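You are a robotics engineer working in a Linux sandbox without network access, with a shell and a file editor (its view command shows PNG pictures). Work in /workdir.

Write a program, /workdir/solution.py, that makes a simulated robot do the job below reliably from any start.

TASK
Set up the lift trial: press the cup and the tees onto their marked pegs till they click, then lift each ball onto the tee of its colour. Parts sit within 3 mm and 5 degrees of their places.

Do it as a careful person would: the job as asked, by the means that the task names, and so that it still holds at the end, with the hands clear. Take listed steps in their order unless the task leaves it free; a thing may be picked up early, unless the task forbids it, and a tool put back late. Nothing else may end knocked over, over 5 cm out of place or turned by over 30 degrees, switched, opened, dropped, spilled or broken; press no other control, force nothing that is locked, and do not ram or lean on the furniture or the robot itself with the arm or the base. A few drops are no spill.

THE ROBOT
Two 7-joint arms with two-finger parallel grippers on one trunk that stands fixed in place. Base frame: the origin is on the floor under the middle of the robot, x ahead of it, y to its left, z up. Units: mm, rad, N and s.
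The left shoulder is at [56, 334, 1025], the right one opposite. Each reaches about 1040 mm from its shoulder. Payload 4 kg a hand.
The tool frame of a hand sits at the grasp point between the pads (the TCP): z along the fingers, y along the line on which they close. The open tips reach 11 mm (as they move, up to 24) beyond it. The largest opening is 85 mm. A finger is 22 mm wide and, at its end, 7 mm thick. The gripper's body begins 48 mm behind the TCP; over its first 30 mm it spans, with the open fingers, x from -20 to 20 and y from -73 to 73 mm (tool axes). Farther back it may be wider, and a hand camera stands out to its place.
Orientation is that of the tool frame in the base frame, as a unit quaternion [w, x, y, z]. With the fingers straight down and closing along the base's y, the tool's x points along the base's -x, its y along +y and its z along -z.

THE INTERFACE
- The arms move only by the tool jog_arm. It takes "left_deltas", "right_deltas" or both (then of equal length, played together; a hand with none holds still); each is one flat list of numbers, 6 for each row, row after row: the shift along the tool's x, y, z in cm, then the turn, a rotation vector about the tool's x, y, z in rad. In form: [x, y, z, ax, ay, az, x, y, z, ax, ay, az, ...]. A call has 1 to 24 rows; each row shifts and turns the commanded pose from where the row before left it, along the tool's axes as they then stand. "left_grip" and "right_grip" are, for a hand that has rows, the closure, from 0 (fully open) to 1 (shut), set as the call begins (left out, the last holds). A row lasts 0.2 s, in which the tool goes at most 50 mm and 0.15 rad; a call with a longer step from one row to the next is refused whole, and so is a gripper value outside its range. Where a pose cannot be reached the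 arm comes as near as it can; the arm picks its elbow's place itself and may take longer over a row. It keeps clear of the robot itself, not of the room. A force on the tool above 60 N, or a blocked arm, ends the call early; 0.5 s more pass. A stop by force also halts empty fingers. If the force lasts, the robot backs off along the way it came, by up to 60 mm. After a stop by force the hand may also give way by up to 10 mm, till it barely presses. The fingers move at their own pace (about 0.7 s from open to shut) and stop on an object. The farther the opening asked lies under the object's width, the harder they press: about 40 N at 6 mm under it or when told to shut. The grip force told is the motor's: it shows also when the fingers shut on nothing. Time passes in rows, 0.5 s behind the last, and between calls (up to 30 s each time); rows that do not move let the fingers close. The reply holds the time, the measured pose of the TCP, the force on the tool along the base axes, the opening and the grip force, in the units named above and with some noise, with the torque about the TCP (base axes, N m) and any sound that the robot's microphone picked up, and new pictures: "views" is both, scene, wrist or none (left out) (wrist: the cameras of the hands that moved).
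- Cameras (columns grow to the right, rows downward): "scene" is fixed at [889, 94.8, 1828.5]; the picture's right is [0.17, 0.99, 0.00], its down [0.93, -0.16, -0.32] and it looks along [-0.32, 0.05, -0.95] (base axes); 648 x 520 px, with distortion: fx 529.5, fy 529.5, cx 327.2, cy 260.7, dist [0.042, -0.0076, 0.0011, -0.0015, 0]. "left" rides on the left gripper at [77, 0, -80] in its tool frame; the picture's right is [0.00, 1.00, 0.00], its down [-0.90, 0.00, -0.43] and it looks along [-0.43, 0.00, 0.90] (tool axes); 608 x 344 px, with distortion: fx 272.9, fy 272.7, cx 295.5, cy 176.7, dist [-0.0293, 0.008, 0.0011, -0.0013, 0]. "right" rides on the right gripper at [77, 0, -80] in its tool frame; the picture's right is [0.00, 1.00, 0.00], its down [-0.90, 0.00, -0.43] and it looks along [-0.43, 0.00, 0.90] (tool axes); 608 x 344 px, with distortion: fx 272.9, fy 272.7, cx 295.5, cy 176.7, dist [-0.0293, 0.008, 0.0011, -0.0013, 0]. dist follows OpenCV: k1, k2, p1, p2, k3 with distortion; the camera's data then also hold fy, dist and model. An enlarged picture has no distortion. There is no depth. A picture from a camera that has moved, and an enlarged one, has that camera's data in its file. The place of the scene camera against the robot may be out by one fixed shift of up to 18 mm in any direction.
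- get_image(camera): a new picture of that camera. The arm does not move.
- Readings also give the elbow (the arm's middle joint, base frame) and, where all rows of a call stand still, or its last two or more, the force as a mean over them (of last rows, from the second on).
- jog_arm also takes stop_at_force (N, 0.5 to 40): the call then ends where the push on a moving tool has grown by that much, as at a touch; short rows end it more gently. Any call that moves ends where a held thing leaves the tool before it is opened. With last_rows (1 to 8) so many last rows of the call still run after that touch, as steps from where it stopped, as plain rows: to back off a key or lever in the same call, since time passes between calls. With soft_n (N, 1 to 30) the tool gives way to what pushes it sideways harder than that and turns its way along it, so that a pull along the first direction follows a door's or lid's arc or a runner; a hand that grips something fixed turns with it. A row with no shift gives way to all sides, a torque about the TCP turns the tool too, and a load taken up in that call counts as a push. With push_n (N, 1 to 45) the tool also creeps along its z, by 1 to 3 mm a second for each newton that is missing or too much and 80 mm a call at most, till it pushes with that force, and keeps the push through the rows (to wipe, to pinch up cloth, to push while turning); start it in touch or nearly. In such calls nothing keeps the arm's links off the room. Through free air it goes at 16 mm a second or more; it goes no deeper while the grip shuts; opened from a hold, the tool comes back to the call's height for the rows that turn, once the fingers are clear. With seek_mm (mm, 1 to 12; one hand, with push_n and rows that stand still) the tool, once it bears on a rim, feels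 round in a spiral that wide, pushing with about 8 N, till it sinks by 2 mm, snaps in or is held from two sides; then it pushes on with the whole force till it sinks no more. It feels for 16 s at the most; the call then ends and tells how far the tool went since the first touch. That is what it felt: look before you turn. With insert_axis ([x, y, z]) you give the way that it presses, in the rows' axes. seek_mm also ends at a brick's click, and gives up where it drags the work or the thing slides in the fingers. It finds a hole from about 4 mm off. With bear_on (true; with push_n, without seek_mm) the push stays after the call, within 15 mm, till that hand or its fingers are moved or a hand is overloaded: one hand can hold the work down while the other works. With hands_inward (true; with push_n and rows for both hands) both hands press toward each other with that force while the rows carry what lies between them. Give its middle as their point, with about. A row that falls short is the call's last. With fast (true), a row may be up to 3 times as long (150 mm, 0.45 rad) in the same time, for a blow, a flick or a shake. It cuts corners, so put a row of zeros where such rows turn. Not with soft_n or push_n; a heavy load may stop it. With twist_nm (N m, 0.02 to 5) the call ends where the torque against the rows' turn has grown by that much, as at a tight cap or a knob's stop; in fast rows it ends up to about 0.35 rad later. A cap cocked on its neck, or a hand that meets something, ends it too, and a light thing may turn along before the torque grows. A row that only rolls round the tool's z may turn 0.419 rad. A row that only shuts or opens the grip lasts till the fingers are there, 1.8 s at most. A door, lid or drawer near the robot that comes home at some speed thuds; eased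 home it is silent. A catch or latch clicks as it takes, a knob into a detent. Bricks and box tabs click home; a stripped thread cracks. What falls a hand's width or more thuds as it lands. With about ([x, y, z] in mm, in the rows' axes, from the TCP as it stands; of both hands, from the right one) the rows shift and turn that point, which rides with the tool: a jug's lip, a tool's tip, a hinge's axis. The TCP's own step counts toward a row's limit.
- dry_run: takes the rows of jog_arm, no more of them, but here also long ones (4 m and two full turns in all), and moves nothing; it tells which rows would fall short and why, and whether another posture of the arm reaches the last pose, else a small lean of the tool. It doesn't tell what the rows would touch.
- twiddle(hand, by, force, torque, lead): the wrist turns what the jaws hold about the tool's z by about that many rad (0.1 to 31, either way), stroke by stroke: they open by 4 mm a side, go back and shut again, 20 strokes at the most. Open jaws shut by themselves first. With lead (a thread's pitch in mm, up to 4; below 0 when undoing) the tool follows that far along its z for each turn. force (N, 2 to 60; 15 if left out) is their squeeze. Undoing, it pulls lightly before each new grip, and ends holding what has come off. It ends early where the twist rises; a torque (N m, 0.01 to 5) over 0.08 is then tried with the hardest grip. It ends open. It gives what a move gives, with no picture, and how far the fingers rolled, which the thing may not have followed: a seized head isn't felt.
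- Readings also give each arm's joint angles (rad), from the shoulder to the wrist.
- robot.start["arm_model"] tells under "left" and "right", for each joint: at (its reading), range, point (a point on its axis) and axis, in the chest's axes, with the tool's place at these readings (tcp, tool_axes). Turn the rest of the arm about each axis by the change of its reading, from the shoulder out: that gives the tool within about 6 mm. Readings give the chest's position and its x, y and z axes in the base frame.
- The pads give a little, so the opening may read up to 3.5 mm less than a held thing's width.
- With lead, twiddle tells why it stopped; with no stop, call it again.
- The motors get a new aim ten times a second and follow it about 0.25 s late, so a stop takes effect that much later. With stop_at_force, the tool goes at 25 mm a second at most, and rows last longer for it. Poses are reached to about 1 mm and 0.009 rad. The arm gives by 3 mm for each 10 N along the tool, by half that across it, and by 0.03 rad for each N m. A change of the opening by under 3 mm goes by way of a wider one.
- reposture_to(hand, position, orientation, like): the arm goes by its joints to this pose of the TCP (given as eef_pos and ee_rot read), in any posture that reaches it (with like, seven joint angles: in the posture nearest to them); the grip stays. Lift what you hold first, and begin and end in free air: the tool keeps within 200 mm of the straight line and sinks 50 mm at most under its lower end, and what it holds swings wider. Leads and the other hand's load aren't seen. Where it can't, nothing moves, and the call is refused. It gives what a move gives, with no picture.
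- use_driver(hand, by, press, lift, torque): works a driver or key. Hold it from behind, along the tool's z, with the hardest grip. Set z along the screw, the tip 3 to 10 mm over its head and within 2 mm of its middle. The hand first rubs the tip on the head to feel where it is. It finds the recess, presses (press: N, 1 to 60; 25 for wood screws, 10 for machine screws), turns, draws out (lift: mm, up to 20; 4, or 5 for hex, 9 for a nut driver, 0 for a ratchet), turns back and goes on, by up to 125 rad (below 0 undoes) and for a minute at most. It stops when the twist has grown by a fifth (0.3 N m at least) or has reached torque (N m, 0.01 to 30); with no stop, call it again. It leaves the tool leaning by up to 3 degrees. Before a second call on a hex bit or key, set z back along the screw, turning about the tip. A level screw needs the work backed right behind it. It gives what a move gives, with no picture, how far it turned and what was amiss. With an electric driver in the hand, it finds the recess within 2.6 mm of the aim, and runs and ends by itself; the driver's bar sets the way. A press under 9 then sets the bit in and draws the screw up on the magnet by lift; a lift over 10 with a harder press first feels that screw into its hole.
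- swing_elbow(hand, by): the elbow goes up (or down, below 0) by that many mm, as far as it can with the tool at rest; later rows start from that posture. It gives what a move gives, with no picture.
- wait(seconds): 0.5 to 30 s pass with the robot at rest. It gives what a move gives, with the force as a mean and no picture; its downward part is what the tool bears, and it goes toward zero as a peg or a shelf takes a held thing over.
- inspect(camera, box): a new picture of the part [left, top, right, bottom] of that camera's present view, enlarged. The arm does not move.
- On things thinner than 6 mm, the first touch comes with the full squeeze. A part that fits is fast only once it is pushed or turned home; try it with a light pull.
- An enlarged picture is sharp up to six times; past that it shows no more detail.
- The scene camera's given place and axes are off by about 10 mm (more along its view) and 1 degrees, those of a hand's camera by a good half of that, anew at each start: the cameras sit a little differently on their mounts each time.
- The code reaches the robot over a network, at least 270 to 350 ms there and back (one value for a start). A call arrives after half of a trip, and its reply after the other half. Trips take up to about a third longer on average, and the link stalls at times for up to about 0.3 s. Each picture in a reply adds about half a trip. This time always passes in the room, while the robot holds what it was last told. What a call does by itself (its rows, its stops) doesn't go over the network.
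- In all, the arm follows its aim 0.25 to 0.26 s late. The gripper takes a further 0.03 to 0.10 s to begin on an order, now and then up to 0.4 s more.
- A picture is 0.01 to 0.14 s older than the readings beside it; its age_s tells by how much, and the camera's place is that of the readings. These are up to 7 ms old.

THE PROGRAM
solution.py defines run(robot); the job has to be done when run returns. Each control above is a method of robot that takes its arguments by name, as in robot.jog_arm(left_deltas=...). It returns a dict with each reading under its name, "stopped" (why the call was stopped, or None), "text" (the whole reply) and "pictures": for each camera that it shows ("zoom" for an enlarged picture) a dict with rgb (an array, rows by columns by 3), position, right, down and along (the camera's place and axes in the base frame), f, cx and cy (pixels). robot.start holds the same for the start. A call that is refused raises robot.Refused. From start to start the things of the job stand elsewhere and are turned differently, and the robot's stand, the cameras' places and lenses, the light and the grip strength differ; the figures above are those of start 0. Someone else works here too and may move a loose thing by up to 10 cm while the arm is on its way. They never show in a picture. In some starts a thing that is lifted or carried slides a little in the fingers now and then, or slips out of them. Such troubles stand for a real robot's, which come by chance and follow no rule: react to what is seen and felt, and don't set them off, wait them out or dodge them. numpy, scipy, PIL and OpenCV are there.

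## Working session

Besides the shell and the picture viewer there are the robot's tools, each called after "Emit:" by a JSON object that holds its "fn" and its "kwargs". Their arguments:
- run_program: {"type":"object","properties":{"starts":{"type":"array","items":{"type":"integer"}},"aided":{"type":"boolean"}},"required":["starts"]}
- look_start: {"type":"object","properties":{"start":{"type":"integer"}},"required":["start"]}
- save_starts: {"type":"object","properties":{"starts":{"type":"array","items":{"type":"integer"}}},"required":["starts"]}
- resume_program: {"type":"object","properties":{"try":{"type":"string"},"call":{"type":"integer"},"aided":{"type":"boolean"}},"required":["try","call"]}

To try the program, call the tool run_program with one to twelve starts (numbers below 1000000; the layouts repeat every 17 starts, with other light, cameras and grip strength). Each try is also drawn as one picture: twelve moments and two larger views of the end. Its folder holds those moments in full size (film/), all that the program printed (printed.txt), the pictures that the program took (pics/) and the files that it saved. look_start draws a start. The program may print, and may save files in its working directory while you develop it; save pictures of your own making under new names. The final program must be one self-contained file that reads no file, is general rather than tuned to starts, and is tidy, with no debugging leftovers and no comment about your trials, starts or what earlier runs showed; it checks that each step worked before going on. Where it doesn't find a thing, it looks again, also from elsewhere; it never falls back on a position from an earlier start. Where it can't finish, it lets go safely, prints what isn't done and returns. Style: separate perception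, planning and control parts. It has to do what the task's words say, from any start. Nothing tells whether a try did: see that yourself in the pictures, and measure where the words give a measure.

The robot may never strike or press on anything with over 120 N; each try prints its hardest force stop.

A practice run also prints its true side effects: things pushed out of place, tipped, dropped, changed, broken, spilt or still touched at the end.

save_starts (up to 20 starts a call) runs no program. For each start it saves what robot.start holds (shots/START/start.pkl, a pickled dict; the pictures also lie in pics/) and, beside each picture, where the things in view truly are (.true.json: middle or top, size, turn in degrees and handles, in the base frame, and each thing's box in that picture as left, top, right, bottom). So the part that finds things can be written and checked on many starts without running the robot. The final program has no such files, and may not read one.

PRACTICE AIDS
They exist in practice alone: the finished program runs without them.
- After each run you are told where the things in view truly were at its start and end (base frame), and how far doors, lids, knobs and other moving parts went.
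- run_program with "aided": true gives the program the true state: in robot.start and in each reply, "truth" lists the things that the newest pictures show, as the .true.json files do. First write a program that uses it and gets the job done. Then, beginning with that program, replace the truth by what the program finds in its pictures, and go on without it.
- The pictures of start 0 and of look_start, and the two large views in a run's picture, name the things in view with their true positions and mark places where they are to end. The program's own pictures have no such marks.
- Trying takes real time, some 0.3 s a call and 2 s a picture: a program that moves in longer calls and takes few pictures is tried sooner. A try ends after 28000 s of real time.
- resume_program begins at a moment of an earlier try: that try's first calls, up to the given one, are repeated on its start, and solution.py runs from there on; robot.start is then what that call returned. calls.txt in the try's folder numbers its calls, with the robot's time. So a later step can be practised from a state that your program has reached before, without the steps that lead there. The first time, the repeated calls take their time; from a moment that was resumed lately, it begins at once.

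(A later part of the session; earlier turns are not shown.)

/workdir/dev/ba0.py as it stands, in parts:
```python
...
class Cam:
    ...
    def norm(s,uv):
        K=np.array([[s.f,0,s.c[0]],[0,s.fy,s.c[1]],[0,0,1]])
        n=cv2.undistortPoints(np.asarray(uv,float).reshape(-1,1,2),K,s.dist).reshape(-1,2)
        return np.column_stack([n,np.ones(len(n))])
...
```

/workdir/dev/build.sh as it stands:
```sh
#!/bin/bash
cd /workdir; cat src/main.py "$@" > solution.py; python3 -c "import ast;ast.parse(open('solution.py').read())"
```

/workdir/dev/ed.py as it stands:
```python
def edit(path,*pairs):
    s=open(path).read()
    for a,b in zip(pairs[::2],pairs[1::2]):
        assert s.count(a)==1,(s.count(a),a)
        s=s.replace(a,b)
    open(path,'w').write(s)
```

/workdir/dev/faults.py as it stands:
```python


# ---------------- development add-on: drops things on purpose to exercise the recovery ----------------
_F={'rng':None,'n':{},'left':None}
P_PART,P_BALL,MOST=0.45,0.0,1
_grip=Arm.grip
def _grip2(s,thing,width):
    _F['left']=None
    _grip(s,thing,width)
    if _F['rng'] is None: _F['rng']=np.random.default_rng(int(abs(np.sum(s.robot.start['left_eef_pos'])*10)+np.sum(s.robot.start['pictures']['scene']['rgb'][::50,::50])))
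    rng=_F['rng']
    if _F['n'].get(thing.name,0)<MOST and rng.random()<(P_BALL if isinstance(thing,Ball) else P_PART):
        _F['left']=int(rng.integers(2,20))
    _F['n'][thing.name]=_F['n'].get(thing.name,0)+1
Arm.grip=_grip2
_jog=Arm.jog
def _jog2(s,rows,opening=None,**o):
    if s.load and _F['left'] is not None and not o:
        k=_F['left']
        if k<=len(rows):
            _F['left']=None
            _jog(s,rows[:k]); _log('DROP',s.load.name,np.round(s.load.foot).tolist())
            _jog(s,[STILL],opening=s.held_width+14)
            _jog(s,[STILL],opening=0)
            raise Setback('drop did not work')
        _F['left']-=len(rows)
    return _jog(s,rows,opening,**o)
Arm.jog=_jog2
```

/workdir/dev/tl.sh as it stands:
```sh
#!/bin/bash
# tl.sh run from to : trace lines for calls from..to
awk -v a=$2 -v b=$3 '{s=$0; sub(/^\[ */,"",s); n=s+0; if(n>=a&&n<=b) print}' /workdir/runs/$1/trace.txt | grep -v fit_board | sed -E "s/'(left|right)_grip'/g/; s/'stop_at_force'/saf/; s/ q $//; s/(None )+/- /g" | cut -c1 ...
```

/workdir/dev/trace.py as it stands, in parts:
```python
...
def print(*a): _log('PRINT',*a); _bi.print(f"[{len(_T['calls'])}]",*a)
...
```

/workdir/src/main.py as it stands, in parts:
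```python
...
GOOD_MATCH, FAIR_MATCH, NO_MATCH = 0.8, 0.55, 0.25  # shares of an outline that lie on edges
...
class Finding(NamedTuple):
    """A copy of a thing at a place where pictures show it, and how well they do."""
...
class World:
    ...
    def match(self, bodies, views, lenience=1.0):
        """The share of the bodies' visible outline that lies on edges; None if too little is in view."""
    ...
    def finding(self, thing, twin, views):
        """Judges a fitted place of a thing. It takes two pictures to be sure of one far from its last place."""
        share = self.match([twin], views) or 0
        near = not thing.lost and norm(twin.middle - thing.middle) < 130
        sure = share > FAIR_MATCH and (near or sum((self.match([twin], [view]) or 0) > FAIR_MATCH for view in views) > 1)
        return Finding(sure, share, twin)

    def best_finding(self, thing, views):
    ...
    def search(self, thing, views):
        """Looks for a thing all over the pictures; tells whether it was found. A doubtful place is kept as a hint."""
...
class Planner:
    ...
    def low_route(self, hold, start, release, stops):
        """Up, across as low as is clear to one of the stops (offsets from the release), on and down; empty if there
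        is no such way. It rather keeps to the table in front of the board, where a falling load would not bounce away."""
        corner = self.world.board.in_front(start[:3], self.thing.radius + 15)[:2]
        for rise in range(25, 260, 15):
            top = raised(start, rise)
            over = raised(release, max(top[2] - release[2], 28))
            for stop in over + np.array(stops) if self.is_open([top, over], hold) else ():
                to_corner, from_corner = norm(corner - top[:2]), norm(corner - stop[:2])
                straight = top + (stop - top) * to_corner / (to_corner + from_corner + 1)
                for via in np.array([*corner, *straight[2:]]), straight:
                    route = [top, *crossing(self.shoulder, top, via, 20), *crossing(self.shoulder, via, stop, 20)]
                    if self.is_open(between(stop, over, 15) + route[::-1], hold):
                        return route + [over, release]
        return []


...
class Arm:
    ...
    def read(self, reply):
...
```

```bash
cd /workdir && cat > /tmp/e2.py <<'E'
from ed import edit
edit('/workdir/dev/faults.py',
"P_PART,P_BALL,MOST=0.45,0.0,1","P_PART,P_BALL,MOST=0.0,0.0,1\nP_OF={'cup':1.0,'red tee':0.8}",
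"rng.random()<(P_BALL if isinstance(thing,Ball) else P_PART)","rng.random()<P_OF.get(thing.name,P_BALL if isinstance(thing,Ball) else P_PART)")
E
dev/py /tmp/e2.py && dev/build.sh dev/trace.py dev/faults.py
```

```text
(no output)
```

Emit:
{"fn": "run_program", "kwargs": {"starts": [159,160,163,164,165,166], "aided": true}}

```text
start 159: the program ran to its end; ended at 733 s after 451 calls; force stops 0; side effects: tee green on the floor; picture: runs/022_start159/film.png
truly, at the start (base frame, mm): trial board middle [745.0, 0.0, 741.0], turned -90.0 degrees; practice ball middle [743.0, 319.0, 764.0], turned -158.0 degrees; practice ball middle [701.0, 269.0, 764.0], turned -158.0 degrees; practice ball middle [721.0, 374.0, 764.0], turned -158.0 degrees; practice ball middle [678.0, 325.0, 764.0], turned -158.0 degrees; practice ball middle [766.0, 263.0, 764.0], turned -158.0 degrees; red tee middle [624.0, 66.0, 748.0], turned -125.0 degrees; yellow tee middle [661.0, 135.0, 760.0], turned -56.0 degrees; green tee middle [642.0, -129.0, 773.0], turned -86.0 degrees; blue tee middle [732.0, -229.0, 785.0], turned -88.0 degrees; purple tee middle [712.0, -314.0, 798.0], turned -83.0 degrees; catch cup middle [635.0, -217.0, 763.0], turned -95.0 degrees; ball rest middle [716.0, 308.0, 738.0], turned -68.0 degrees
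truly, at the end (base frame, mm): trial board middle [745.0, 0.0, 741.0], turned -90.0 degrees; practice ball middle [743.0, 319.0, 764.0], turned -158.0 degrees; practice ball middle [701.0, 269.0, 764.0], turned -158.0 degrees; practice ball middle [721.0, 374.0, 764.0], turned -158.0 degrees; practice ball middle [678.0, 325.0, 764.0], turned -158.0 degrees; practice ball middle [766.0, 263.0, 764.0], turned -158.0 degrees; red tee middle [749.0, 150.0, 759.0], turned -57.0 degrees; yellow tee middle [749.0, 92.0, 771.0], turned -63.0 degrees; green tee middle [173.0, -396.0, 15.0], turned 23.0 degrees; blue tee middle [749.0, -24.0, 796.0], turned -53.0 degrees; purple tee middle [749.0, -82.0, 809.0], turned -65.0 degrees; catch cup middle [749.0, -150.0, 774.0], turned -111.0 degrees; ball rest middle [716.0, 308.0, 738.0], turned -68.0 degrees
truly, parts that move: space bar slides from 0 (shut) to 1 (open) mm: -0 at the start, -0 to -0 on the way, -0 at the end; laptop power button slides from 0 (shut) to 1 (open) mm: -0 at the start, -0 to -0 on the way, -0 at the end
[53] Setback: drop did not work.
[139] The green tee is left for later: it is nowhere to be seen.
[170] Setback: the red tee slipped out of the fingers.
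[367] The green tee is left for later: it is nowhere to be seen.
[442] The green tee is left for later: it is nowhere to be seen.
[451] Not in place: red ball, yellow ball, green ball, blue ball, purple ball, green tee.

start 160: the program ran to its end; ended at 672 s after 365 calls; force stops 0; side effects: none; picture: runs/022_start160/film.png
truly, at the start (base frame, mm): trial board middle [736.0, -13.0, 741.0], turned -94.0 degrees; practice ball middle [689.0, 308.0, 764.0], turned -176.0 degrees; practice ball middle [634.0, 274.0, 764.0], turned -176.0 degrees; practice ball middle [685.0, 368.0, 764.0], turned -176.0 degrees; practice ball middle [629.0, 334.0, 764.0], turned -176.0 degrees; practice ball middle [694.0, 248.0, 764.0], turned -176.0 degrees; red tee middle [645.0, -46.0, 748.0], turned -89.0 degrees; yellow tee middle [594.0, 25.0, 760.0], turned -96.0 degrees; green tee middle [627.0, -97.0, 773.0], turned -89.0 degrees; blue tee middle [672.0, -235.0, 785.0], turned -82.0 degrees; purple tee middle [659.0, -322.0, 798.0], turned -84.0 degrees; catch cup middle [597.0, -188.0, 763.0], turned -118.0 degrees; ball rest middle [660.0, 306.0, 738.0], turned -86.0 degrees
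truly, at the end (base frame, mm): trial board middle [736.0, -13.0, 741.0], turned -94.0 degrees; practice ball middle [751.0, 136.0, 793.0], turned 69.0 degrees; practice ball middle [746.0, 79.0, 818.0], turned -160.0 degrees; practice ball middle [742.0, 21.0, 843.0], turned 116.0 degrees; practice ball middle [738.0, -37.0, 868.0], turned 136.0 degrees; practice ball middle [734.0, -95.0, 893.0], turned 149.0 degrees; red tee middle [751.0, 136.0, 759.0], turned -59.0 degrees; yellow tee middle [746.0, 79.0, 771.0], turned -86.0 degrees; green tee middle [742.0, 21.0, 784.0], turned -77.0 degrees; blue tee middle [738.0, -37.0, 796.0], turned -48.0 degrees; purple tee middle [734.0, -95.0, 809.0], turned -66.0 degrees; catch cup middle [729.0, -163.0, 774.0], turned -100.0 degrees; ball rest middle [660.0, 306.0, 738.0], turned -86.0 degrees
truly, parts that move: space bar slides from 0 (shut) to 1 (open) mm: -0 at the start, -0 to -0 on the way, -0 at the end; laptop power button slides from 0 (shut) to 1 (open) mm: -0 at the start, -0 to -0 on the way, -0 at the end
[47] Setback: the cup slipped out of the fingers.
[68] The cup is left for later: there is no way to take it.
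[81] Setback: the red tee slipped out of the fingers.
[365] The lift trial is set up.

start 163: the program ran to its end; ended at 557 s after 316 calls; force stops 0; side effects: none; picture: runs/022_start163/film.png
truly, at the start (base frame, mm): trial board middle [731.0, 8.0, 741.0], turned -91.0 degrees; practice ball middle [711.0, 321.0, 764.0], turned 149.0 degrees; practice ball middle [645.0, 326.0, 764.0], turned 149.0 degrees; practice ball middle [742.0, 372.0, 764.0], turned 149.0 degrees; practice ball middle [677.0, 377.0, 764.0], turned 149.0 degrees; practice ball middle [679.0, 270.0, 764.0], turned 149.0 degrees; red tee middle [622.0, 23.0, 748.0], turned -94.0 degrees; yellow tee middle [645.0, 87.0, 760.0], turned -68.0 degrees; green tee middle [590.0, -57.0, 773.0], turned -99.0 degrees; blue tee middle [632.0, -170.0, 785.0], turned -111.0 degrees; purple tee middle [746.0, -305.0, 798.0], turned -76.0 degrees; catch cup middle [632.0, -253.0, 763.0], turned -82.0 degrees; ball rest middle [686.0, 336.0, 738.0], turned -121.0 degrees
truly, at the end (base frame, mm): trial board middle [731.0, 8.0, 741.0], turned -91.0 degrees; practice ball middle [737.0, 158.0, 793.0], turned 75.0 degrees; practice ball middle [736.0, 100.0, 818.0], turned 1.0 degrees; practice ball middle [735.0, 42.0, 843.0], turned 103.0 degrees; practice ball middle [735.0, -16.0, 868.0], turned 98.0 degrees; practice ball middle [734.0, -74.0, 893.0], turned 113.0 degrees; red tee middle [737.0, 158.0, 759.0], turned -22.0 degrees; yellow tee middle [736.0, 100.0, 771.0], turned -63.0 degrees; green tee middle [735.0, 42.0, 784.0], turned -86.0 degrees; blue tee middle [735.0, -16.0, 796.0], turned -102.0 degrees; purple tee middle [734.0, -74.0, 809.0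], turned -57.0 degrees; catch cup middle [733.0, -142.0, 774.0], turned -116.0 degrees; ball rest middle [686.0, 337.0, 738.0], turned -121.0 degrees
truly, parts that move: space bar slides from 0 (shut) to 1 (open) mm: -0 at the start, -0 to -0 on the way, -0 at the end; laptop power button slides from 0 (shut) to 1 (open) mm: -0 at the start, -0 to -0 on the way, -0 at the end
[46] Setback: the cup slipped out of the fingers.
[90] Setback: the red tee slipped out of the fingers.
[316] The lift trial is set up.

start 164: the program ran to its end; ended at 551 s after 291 calls; force stops 0; side effects: none; picture: runs/022_start164/film.png
truly, at the start (base frame, mm): trial board middle [731.0, -1.0, 741.0], turned -91.0 degrees; practice ball middle [697.0, 326.0, 764.0], turned 145.0 degrees; practice ball middle [632.0, 334.0, 764.0], turned 145.0 degrees; practice ball middle [731.0, 375.0, 764.0], turned 145.0 degrees; practice ball middle [666.0, 383.0, 764.0], turned 145.0 degrees; practice ball middle [663.0, 276.0, 764.0], turned 145.0 degrees; red tee middle [628.0, 65.0, 748.0], turned -116.0 degrees; yellow tee middle [643.0, 146.0, 760.0], turned -67.0 degrees; green tee middle [653.0, -87.0, 773.0], turned -96.0 degrees; blue tee middle [753.0, -277.0, 785.0], turned -88.0 degrees; purple tee middle [685.0, -344.0, 798.0], turned -94.0 degrees; catch cup middle [621.0, -234.0, 763.0], turned -89.0 degrees
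truly, at the end (base frame, mm): trial board middle [731.0, -1.0, 741.0], turned -91.0 degrees; practice ball middle [738.0, 149.0, 793.0], turned 70.0 degrees; practice ball middle [737.0, 91.0, 818.0], turned 5.0 degrees; practice ball middle [736.0, 33.0, 843.0], turned 97.0 degrees; practice ball middle [734.0, -25.0, 868.0], turned 92.0 degrees; practice ball middle [733.0, -83.0, 893.0], turned 108.0 degrees; red tee middle [738.0, 149.0, 759.0], turned -116.0 degrees; yellow tee middle [737.0, 91.0, 771.0], turned -69.0 degrees; green tee middle [736.0, 33.0, 784.0], turned -85.0 degrees; blue tee middle [734.0, -25.0, 796.0], turned -68.0 degrees; purple tee middle [733.0, -83.0, 809.0], turned -72.0 degrees; catch cup middle [731.0, -151.0, 774.0], turned 56.0 degrees; ball rest middle [674.0, 341.0, 738.0], turned -125.0 degrees
truly, parts that move: space bar slides from 0 (shut) to 1 (open) mm: -0 at the start, -0 to -0 on the way, -0 at the end; laptop power button slides from 0 (shut) to 1 (open) mm: -0 at the start, -0 to -0 on the way, -0 at the end
[49] Setback: the cup slipped out of the fingers.
[291] The lift trial is set up.

start 165: the program ran to its end; ended at 685 s after 376 calls; force stops 0; side effects: none; picture: runs/022_start165/film.png
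truly, at the start (base frame, mm): trial board middle [733.0, 15.0, 741.0], turned -88.0 degrees; practice ball middle [688.0, 307.0, 764.0], turned 172.0 degrees; practice ball middle [627.0, 285.0, 764.0], turned 172.0 degrees; practice ball middle [697.0, 367.0, 764.0], turned 172.0 degrees; practice ball middle [635.0, 345.0, 764.0], turned 172.0 degrees; practice ball middle [680.0, 248.0, 764.0], turned 172.0 degrees; red tee middle [642.0, 41.0, 748.0], turned -89.0 degrees; yellow tee middle [625.0, 123.0, 760.0], turned -101.0 degrees; green tee middle [635.0, -111.0, 773.0], turned -111.0 degrees; blue tee middle [755.0, -258.0, 785.0], turned -102.0 degrees; purple tee middle [660.0, -341.0, 798.0], turned -72.0 degrees; catch cup middle [618.0, -227.0, 763.0], turned -68.0 degrees; ball rest middle [660.0, 311.0, 738.0], turned -98.0 degrees; usb stick middle [886.0, 275.0, 734.0], turned -110.0 degrees; table tennis ball middle [885.0, 420.0, 754.0], turned 179.0 degrees; table tennis ball middle [870.0, 485.0, 754.0], turned -15.0 degrees
truly, at the end (base frame, mm): trial board middle [733.0, 15.0, 741.0], turned -88.0 degrees; practice ball middle [731.0, 165.0, 793.0], turned 70.0 degrees; practice ball middle [734.0, 107.0, 818.0], turned -143.0 degrees; practice ball middle [736.0, 49.0, 843.0], turned 133.0 degrees; practice ball middle [738.0, -9.0, 868.0], turned 134.0 degrees; practice ball middle [741.0, -67.0, 893.0], turned 139.0 degrees; red tee middle [731.0, 165.0, 759.0], turned -74.0 degrees; yellow tee middle [734.0, 107.0, 771.0], turned -99.0 degrees; green tee middle [736.0, 49.0, 784.0], turned -96.0 degrees; blue tee middle [738.0, -9.0, 796.0], turned -79.0 degrees; purple tee middle [741.0, -67.0, 809.0], turned -50.0 degrees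; catch cup middle [744.0, -135.0, 774.0], turned 38.0 degrees; ball rest middle [660.0, 311.0, 738.0], turned -98.0 degrees
truly, parts that move: space bar slides from 0 (shut) to 1 (open) mm: -0 at the start, -0 to -0 on the way, -0 at the end; laptop power button slides from 0 (shut) to 1 (open) mm: -0 at the start, -0 to -0 on the way, -0 at the end
[46] Setback: drop did not work.
[48] Setback: the cup slipped out of the fingers.
[135] Setback: the red tee slipped out of the fingers.
[376] The lift trial is set up.

start 166: the program ran to its end; ended at 682 s after 358 calls; force stops 0; side effects: none; picture: runs/022_start166/film.png
truly, at the start (base frame, mm): trial board middle [741.0, -2.0, 741.0], turned -88.0 degrees; practice ball middle [743.0, 305.0, 764.0], turned 177.0 degrees; practice ball middle [683.0, 278.0, 764.0], turned 177.0 degrees; practice ball middle [746.0, 364.0, 764.0], turned 177.0 degrees; practice ball middle [686.0, 338.0, 764.0], turned 177.0 degrees; practice ball middle [740.0, 245.0, 764.0], turned 177.0 degrees; red tee middle [631.0, -16.0, 748.0], turned -84.0 degrees; yellow tee middle [602.0, 60.0, 760.0], turned -103.0 degrees; green tee middle [637.0, -82.0, 773.0], turned -78.0 degrees; blue tee middle [739.0, -249.0, 785.0], turned -93.0 degrees; purple tee middle [652.0, -275.0, 798.0], turned -91.0 degrees; catch cup middle [630.0, -157.0, 763.0], turned -73.0 degrees; ball rest middle [714.0, 306.0, 738.0], turned -93.0 degrees
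truly, at the end (base frame, mm): trial board middle [741.0, -2.0, 741.0], turned -88.0 degrees; practice ball middle [739.0, 148.0, 793.0], turned -166.0 degrees; practice ball middle [741.0, 90.0, 818.0], turned -148.0 degrees; practice ball middle [744.0, 32.0, 843.0], turned 131.0 degrees; practice ball middle [746.0, -25.0, 868.0], turned 128.0 degrees; practice ball middle [749.0, -83.0, 893.0], turned 142.0 degrees; red tee middle [739.0, 148.0, 759.0], turned -69.0 degrees; yellow tee middle [741.0, 90.0, 771.0], turned -96.0 degrees; green tee middle [744.0, 32.0, 784.0], turned -66.0 degrees; blue tee middle [746.0, -25.0, 796.0], turned -76.0 degrees; purple tee middle [749.0, -83.0, 809.0], turned -77.0 degrees; catch cup middle [752.0, -151.0, 774.0], turned -93.0 degrees; ball rest middle [714.0, 306.0, 738.0], turned -93.0 degrees
truly, parts that move: space bar slides from 0 (shut) to 1 (open) mm: -0 at the start, -0 to -0 on the way, -0 at the end; laptop power button slides from 0 (shut) to 1 (open) mm: -0 at the start, -0 to -0 on the way, -0 at the end
[47] Setback: the cup slipped out of the fingers.
[68] The cup is left for later: there is no way to take it.
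[358] The lift trial is set up.
```

```bash
cd /workdir && dev/tl.sh 022_start159 42 85 240; ls runs/022_start159/ runs/022_start159/pics | head -50
```

```text
[ 42 t=113.0] jog right 2 {} [631.7, -219.4, 789.7] gap 69.2 F [-0.2, 0.9, -0.4]
[ 43 t=114.2] jog right 2 {} [631.6, -219.2, 786.5] gap 69.2 F [-0.3, -0.3, 0.0]
[ 44 t=115.4] jog right 2 {} [632.3, -218.2, 788.5] gap 69.2 F [0.4, -0.8, 0.3]
[ 45 t=115.4] ev9 update - 0.1s  | board 0.79 | - 0.96 - 0.84 0.73 0.92
[ 45 t=115.4] ev10 refine True 0.1s cup:[-0.3, -1.4, -0.1] match 0.96 moved [0.0, 0.0, 0.0]
[ 46 t=118.0] jog right 1 {g: 1.0} [632.3, -218.8, 788.5] gap 55.6 F [-0.5, -0.5, -0.4]
[ 48 t=121.6] jog right 10 {} [668.8, -200.6, 827.0] gap 55.6 F [-0.9, 0.3, -1.3] q [0.7, -0.2, 0.5, -0.9]
[ 50 t=121.6] ev11 refine_held True 0.1s cup:[0.1, -1.9, -0.9] match 0.98 moved [0.7, 1.5, 0.8] axis [-0.005, -0.003, 1.0]
[ 50 t=121.6] ev12 update - 0.3s  | board 0.95 | 0.95 0.91 0.96 0.95 0.98 0.98 0.96 0.96 0.92 0.71 0.95
[ 51 t=124.8] jog right 3 {} [716.1, -169.5, 827.7] gap 55.6 F [1.2, 0.1, -0.1]
[ 51 t=124.8] DROP cup [718.0, -173.0, 769.0]
[ 52 t=126.0] jog right 1 {g: 0.18} [715.9, -169.3, 828.0] gap 70.4 F [-0.4, -0.1, 0.0]
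[ 53 t=127.9] jog right 1 {g: 1.0} [715.6, -169.4, 828.1] gap 55.1 F [-0.2, 0.0, 0.1]
[ 53 t=127.9] PRINT Setback: drop did not work.
[ 55 t=133.4] jog right 19 {} [625.9, -51.6, 816.9] gap 55.2 F [-1.0, -0.2, 7.9] q [0.5, -0.1, 0.3, -0.6]
[ 56 t=134.7] jog right 20 {saf: 2.5} [624.9, -52.2, 817.1] gap 55.2 F [0.5, 0.2, 1.0] q [0.5, -0.1, 0.3, -0.6] heard: thud stopped in row 2 (right hand): the force on the tool changed by as much as was asked; the commanded pose now l
[ 57 t=135.9] jog right 1 {g: 0.19} [624.2, -53.0, 817.1] gap 69.6 F [0.6, -0.1, -0.1] q  heard: thud
[ 58 t=137.1] jog right 2 {} [623.6, -51.5, 866.0] gap 69.6 F [0.2, -0.5, -1.5]
[ 59 t=138.3] jog right 2 {} [622.7, -52.7, 918.0] gap 69.6 F [0.1, -0.3, 0.1]
[ 60 t=140.6] ===== cup
[ 61 t=141.7] jog right 1 {} [623.5, -52.8, 956.4] gap 69.6 F [0.5, -0.1, 0.9]
[ 62 t=144.7] jog right 11 {g: 0.0} [499.5, -429.6, 1025.2] gap 85.4 F [0.9, -0.1, 0.0] q [0.5, -0.4, 0.6, 0.6]
[ 63 t=147.5] reposture_to right [499.2, -429.6, 1024.8] [-0.417, 0.065, -0.082, 2.009, -0.286, 0.59, 0.534]
[ 64 t=147.5] ev14 update - 3.0s green tee:? | board 0.97 | 0.96 0.92 0.95 0.95 0.97 ? 0.96 0.95 ? 0.99 0.99
[ 66 t=154.6] jog right 11 {g: 0.0} [593.0, -52.8, 960.6] gap 85.4 F [-0.1, 0.7, -0.4] q [-0.0, 0.4, 0.7, -0.8]
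[ 69 t=157.9] jog right 8 {g: 0.0} [573.9, -120.4, 956.6] gap 85.4 F [0.2, -0.1, -0.7] q [-1.0, 0.4, 0.3, 0.3]
[ 71 t=157.9] ev15 update - 1.4s cup:[-0.8, -1.7, -0.1] | board 0.97 | 0.95 0.94 0.96 0.95 0.90 0.90 0.95 0.91 ? 0.97 0.98
[ 72 t=162.9] jog right 9 {g: 0.0} [500.6, -430.3, 1024.6] gap 85.4 F [0.6, 0.2, -0.5] q [-1.1, 0.1, 0.6, 0.2]
[ 73 t=166.4] reposture_to right [500.9, -430.7, 1024.7] [-0.578, 0.079, -0.25, 1.997, -0.267, 0.592, 0.525]
[ 74 t=166.4] ev16 update - 0.4s  | board 0.96 | 0.95 0.92 0.95 0.95 0.98 0.96 0.97 0.95 ? 0.98 0.99
[ 76 t=170.6] jog right 9 {g: 0.0} [606.9, -121.7, 956.4] gap 85.4 F [-0.2, 1.3, 0.6] q [0.2, 0.2, 0.7, -0.7]
[ 79 t=173.8] jog right 8 {g: 0.0} [582.7, -189.8, 960.6] gap 85.4 F [-0.4, 0.1, 0.1] q [-1.0, 0.1, 0.3, 0.6]
[ 81 t=173.8] ev17 update - 0.7s  | board 0.97 | 0.95 0.92 0.95 0.95 0.98 0.78 0.95 0.94 ? 0.96 0.97
[ 83 t=178.7] jog right 7 {g: 0.0} [665.9, -2.7, 957.9] gap 85.4 F [-0.9, -0.7, -0.3] q [0.1, 0.2, 0.9, -0.6]
runs/022_start159/:
calls.txt
film
film.png
pics
printed.txt
solution.py
trace.pkl
trace.txt

runs/022_start159/pics:
000_left.json
000_left.png
000_right.json
000_right.png
000_scene.json
000_scene.png
007_scene.json
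007_scene.png
010_left.json
010_left.png
014_left.json
014_left.png
017_left.json
017_left.png
021_left.json
021_left.png
027_right.json
027_right.png
031_right.json
031_right.png
034_right.json
034_right.png
038_right.json
038_right.png
042_scene.json
042_scene.png
046_right.json
046_right.png
047_scene.json
047_scene.png
055_right.json
055_right.png
060_right.json
060_right.png
061_scene.json
061_scene.png
077_scene.json
077_scene.png
080_right.json
```

```bash
cd /workdir && cat > /tmp/a6.py <<'E'
import re,glob,numpy as np
rows=[]
for f in sorted(glob.glob('/workdir/runs/0*/trace.txt')):
    txt=open(f).read()
    for l in txt.split('\n'):
        m=re.search(r'refine_held (\w+) .*? ([a-z ]+):\[(.*?)\].*moved \[(.*?)\] axis \[(.*?)\]',l)
        if m:
            mv=np.array(eval(m.group(4))); er=np.array(eval(m.group(3))); ax=np.array(eval(m.group(5)))
            rows.append((np.linalg.norm(mv),f.split('/')[-2],l[:5],m.group(1),m.group(2),mv,er,np.degrees(np.arccos(min(abs(ax[2]),1))),'DROP' in txt))
rows.sort(key=lambda r:-r[0])
print(len(rows),np.percentile([r[0] for r in rows],[50,90,99]))
for r in rows[:25]: print(round(r[0],1),*r[1:])
print([r[1:5] for r in rows if r[3]=='False'])
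E
python3 /tmp/a6.py
```

```text
749 [1.14455231 2.20227155 6.79215563]
12.2 022_start166 [231  True cup [-11.5   1.4  -3.7] [-4.5 -4.4 -5.8] 7.692812451559879 True
9.6 012_start9 [134  True purple tee [-9.3  1.8  1.5] [ 0.2 -1.4  0.1] 3.62430749400795 False
7.8 020_start150 [257  True purple ball [ 0.5 -0.1 -7.8] [-0.  -0.7 -0.7] 0.0 False
7.6 017_start138 [187  True red tee [ 6.1  0.2 -4.5] [ 1.7 -0.4 13.2] 0.0 True
7.0 019_start155 [ 45  True cup [-4.2  1.1  5.5] [-0.3 -1.2  0.1] 0.0 False
7.0 017_start136 [869  True red tee [ 4.7  1.3 -5. ] [-0.7 -1.   7.7] 0.0 True
6.9 017_start138 [128  True red tee [ 5.4  0.7 -4.2] [ 2.4 -1.  13.2] 0.0 True
6.8 017_start136 [188  True red tee [ 4.5  0.8 -5.1] [0.9 0.3 6.9] 0.0 True
6.7 017_start136 [261  True red tee [ 4.3  0.9 -5.1] [-1.1 -0.6  7.1] 0.0 True
6.7 017_start136 [373  True red tee [ 4.4  0.7 -5. ] [-0.7 -0.3  8. ] 0.0 True
6.6 017_start136 [750  True red tee [ 4.4  1.2 -4.8] [-1.6 -0.5  7.1] 0.0 True
6.5 017_start136 [689  True red tee [ 4.6  1.2 -4.5] [-1.   0.   7.2] 0.0 True
6.3 015_start123 [236  True green ball [-0.4  0.8 -6.2] [-0.7 -0.1 -0.8] 0.0 True
6.2 017_start136 [811  True red tee [ 4.1  1.2 -4.5] [-1.3  0.2  7. ] 0.0 True
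6.1 017_start136 [644  True red tee [ 4.4  1.5 -4. ] [-1.5 -0.5  7.1] 0.0 True
6.1 021_start161 [238  True yellow ball [ 0.8 -0.5 -6. ] [-0.3  1.3 -1. ] 0.0 True
5.9 017_start136 [324  True red tee [ 3.8  1.5 -4.3] [-1.4 -0.5  6.2] 0.0 True
5.9 018_start138 [274  True purple ball [-0.1 -0.4 -5.9] [-0.1  0.4 -0.7] 0.0 False
5.8 017_start138 [243  True red tee [ 3.6 -0.2 -4.5] [-0.9 -0.1  7. ] 0.0 True
5.7 017_start138 [121  True red tee [ 3.  -0.3 -4.8] [-0.4 -0.1  7.2] 0.0 True
5.6 017_start138 [177  True red tee [ 3.2  0.  -4.6] [-0.7 -0.2  7. ] 0.0 True
5.4 017_start136 [270  True red tee [ 3.9  0.1 -3.7] [ 0.4 -0.4 12.7] 0.0 True
5.4 014_start100 [386  True blue ball [ 0.3  0.7 -5.3] [ 0.4 -1.  -0.8] 0.0 True
5.2 015_start121 [139  True purple tee [-1.2 -2.1  4.6] [-0.4  0.8 -0.9] 0.0 True
4.9 019_start153 [107  True green tee [-2.6  0.3  4.1] [-0.8 -0.2  2.3] 0.0 False
[('014_start101', '[ 97 ', 'False', 'cup'), ('017_start136', '[571 ', 'False', 'cup')]
```

```bash
cd /workdir && cat > /tmp/a7.py <<'E'
import re,glob
for f in sorted(glob.glob('/workdir/runs/0*/trace.txt')):
    L=open(f).read().split('\n'); out=[]
    for i,l in enumerate(L):
        if 'slipped out' in l and not any('DROP' in x for x in L[max(i-4,0):i]):
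            prev=[x for x in L[:i] if ' jog ' in x][-1]
            out.append(l[:5]+l.split('the ')[1].split(' slipped')[0]+' '+re.search(r'jog \w+ \d+ \{.*?\} \[.*?\]',prev).group(0))
    faults=any('DROP' in x for x in L)
    last=[x for x in L if 'PRINT' in x]
    print(f.split('/')[-2],'F' if faults else '-',(last[-1].split('PRINT')[1][:28] if last else 'CRASH' if 'Traceback' in ''.join(L) else ''),out) if out or not faults else None
E
python3 /tmp/a7.py | awk '{ if ($0 ~ /\[\]$/) {c[substr($1,1,3) " " $3 $4]++} else print } END {for (k in c) print k, c[k]}' | sort | cut -c1-260
```

```text
010 Thelift 1
011 Thelift 4
012 Notin 3
012 Thelift 5
013 Thelift 6
016 Thelift 11
016_start131 -  The lift trial is set up. ['[ 48 cup jog right 4 {} [740.5, -134.4, 855.6]']
017_start136 F  Not in place: green ball. ['[160 red tee jog right 3 {} [742.4, 152.1, 811.2]', '[882 red tee jog left 4 {} [657.6, 207.8, 800.6]']
017_start138 F  The lift trial is set up. ['[ 95 red tee jog left 13 {} [653.5, 145.2, 810.0]', '[265 red tee jog left 17 {} [742.9, 199.5, 812.0]']
017_start143 F  The lift trial is set up. ['[ 95 red tee jog left 12 {} [650.2, 82.8, 799.4]']
018 Thelift 1
019 CRASH[] 10
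019 Thelift 1
019_start155 -  Not in place: red ball, yel ["[ 91 yellow tee jog right 4 {'push_n': 25, 'seek_mm': 4} [737.4, 99.3, 801.1]", '[218 purple tee jog right 18 {} [658.3, -183.5, 904.7]']
020 Thelift 3
021 Thelift 1
021_start161 F  The lift trial is set up. ['[169 purple tee jog right 13 {} [672.1, -223.3, 899.4]']
021_start162 F  The lift trial is set up. ['[110 yellow tee jog right 7 {} [672.7, 40.9, 832.1]']
022_start165 F  The lift trial is set up. ['[ 48 cup jog right 20 {} [611.4, -97.5, 886.5]']
```

```bash
cd /workdir && awk 'length>120 {print FILENAME": "FNR": "length}' src/main.py; cat > /tmp/unused.py <<'E'
import ast,re,collections
src=open('/workdir/src/main.py').read(); tree=ast.parse(src)
words=collections.Counter(re.findall(r'[A-Za-z_]\w*',re.sub(r'""".*?"""|#.*','',src,flags=0)))
loads=collections.Counter()
for n in ast.walk(tree):
    if isinstance(n,ast.Name) and isinstance(n.ctx,ast.Load): loads[n.id]+=1
    if isinstance(n,ast.Attribute) and isinstance(n.ctx,ast.Load): loads[n.attr]+=1
for n in ast.walk(tree):
    if isinstance(n,(ast.FunctionDef,ast.ClassDef)) and not loads[n.name] and not n.name.startswith('__'): print('def',n.name)
    if isinstance(n,ast.Attribute) and isinstance(n.ctx,ast.Store) and not loads[n.attr]: print('attr',n.attr)
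    if isinstance(n,ast.Name) and isinstance(n.ctx,ast.Store) and not loads[n.id] and n.id!='_': print('name',n.id,n.lineno)
for f in ast.walk(tree):
    if isinstance(f,ast.FunctionDef):
        l={n.id for n in ast.walk(f) if isinstance(n,ast.Name) and isinstance(n.ctx,ast.Load)}
        s={n.id for n in ast.walk(f) if isinstance(n,ast.Name) and isinstance(n.ctx,ast.Store)}|{a.arg for a in f.args.args}
        u=[x for x in s-l if x not in('_','self') and not x.startswith('_')]
        if u: print('local',f.name,u)
E
python3 /tmp/unused.py; grep -n -i -E "trial[^ ]|start[0-9 ]|debug|todo|earlier|truth" src/main.py | head -20
```

```text
src/main.py: 789: 121
src/main.py: 1071: 122
def run
1:"""Sets up the lift trial: clicks the cup and the tees onto their pegs, then puts each ball on its tee.
921:    """Poses after the start up to the end, at most a step and a turn (degrees) apart."""
923:    return [start + (end - start) * (index + 1) / count for index in range(count)]
```

```bash
cd /workdir && cat > /tmp/e3.py <<'E'
from ed import edit
edit('/workdir/src/main.py',
'''        sure = share > FAIR_MATCH and (near or sum((self.match([twin], [view]) or 0) > FAIR_MATCH for view in views) > 1)
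        return Finding(sure, share, twin)
''','''        witnesses = ((self.match([twin], [view]) or 0) > FAIR_MATCH for view in views)
        return Finding(share > FAIR_MATCH and (near or sum(witnesses) > 1), share, twin)
''',
'''        """Up, across as low as is clear to one of the stops (offsets from the release), on and down; empty if there
        is no such way. It rather keeps to the table in front of the board, where a falling load would not bounce away."""
''','''        """Up, across as low as is clear to one of the stops (offsets from the release), on and down; empty if there
        is no such way. It rather keeps in front of the board, where a falling load would not bounce away."""
''')
E
dev/py /tmp/e3.py && awk 'length>120' src/main.py; dev/build.sh dev/trace.py
```

```text
(no output)
```

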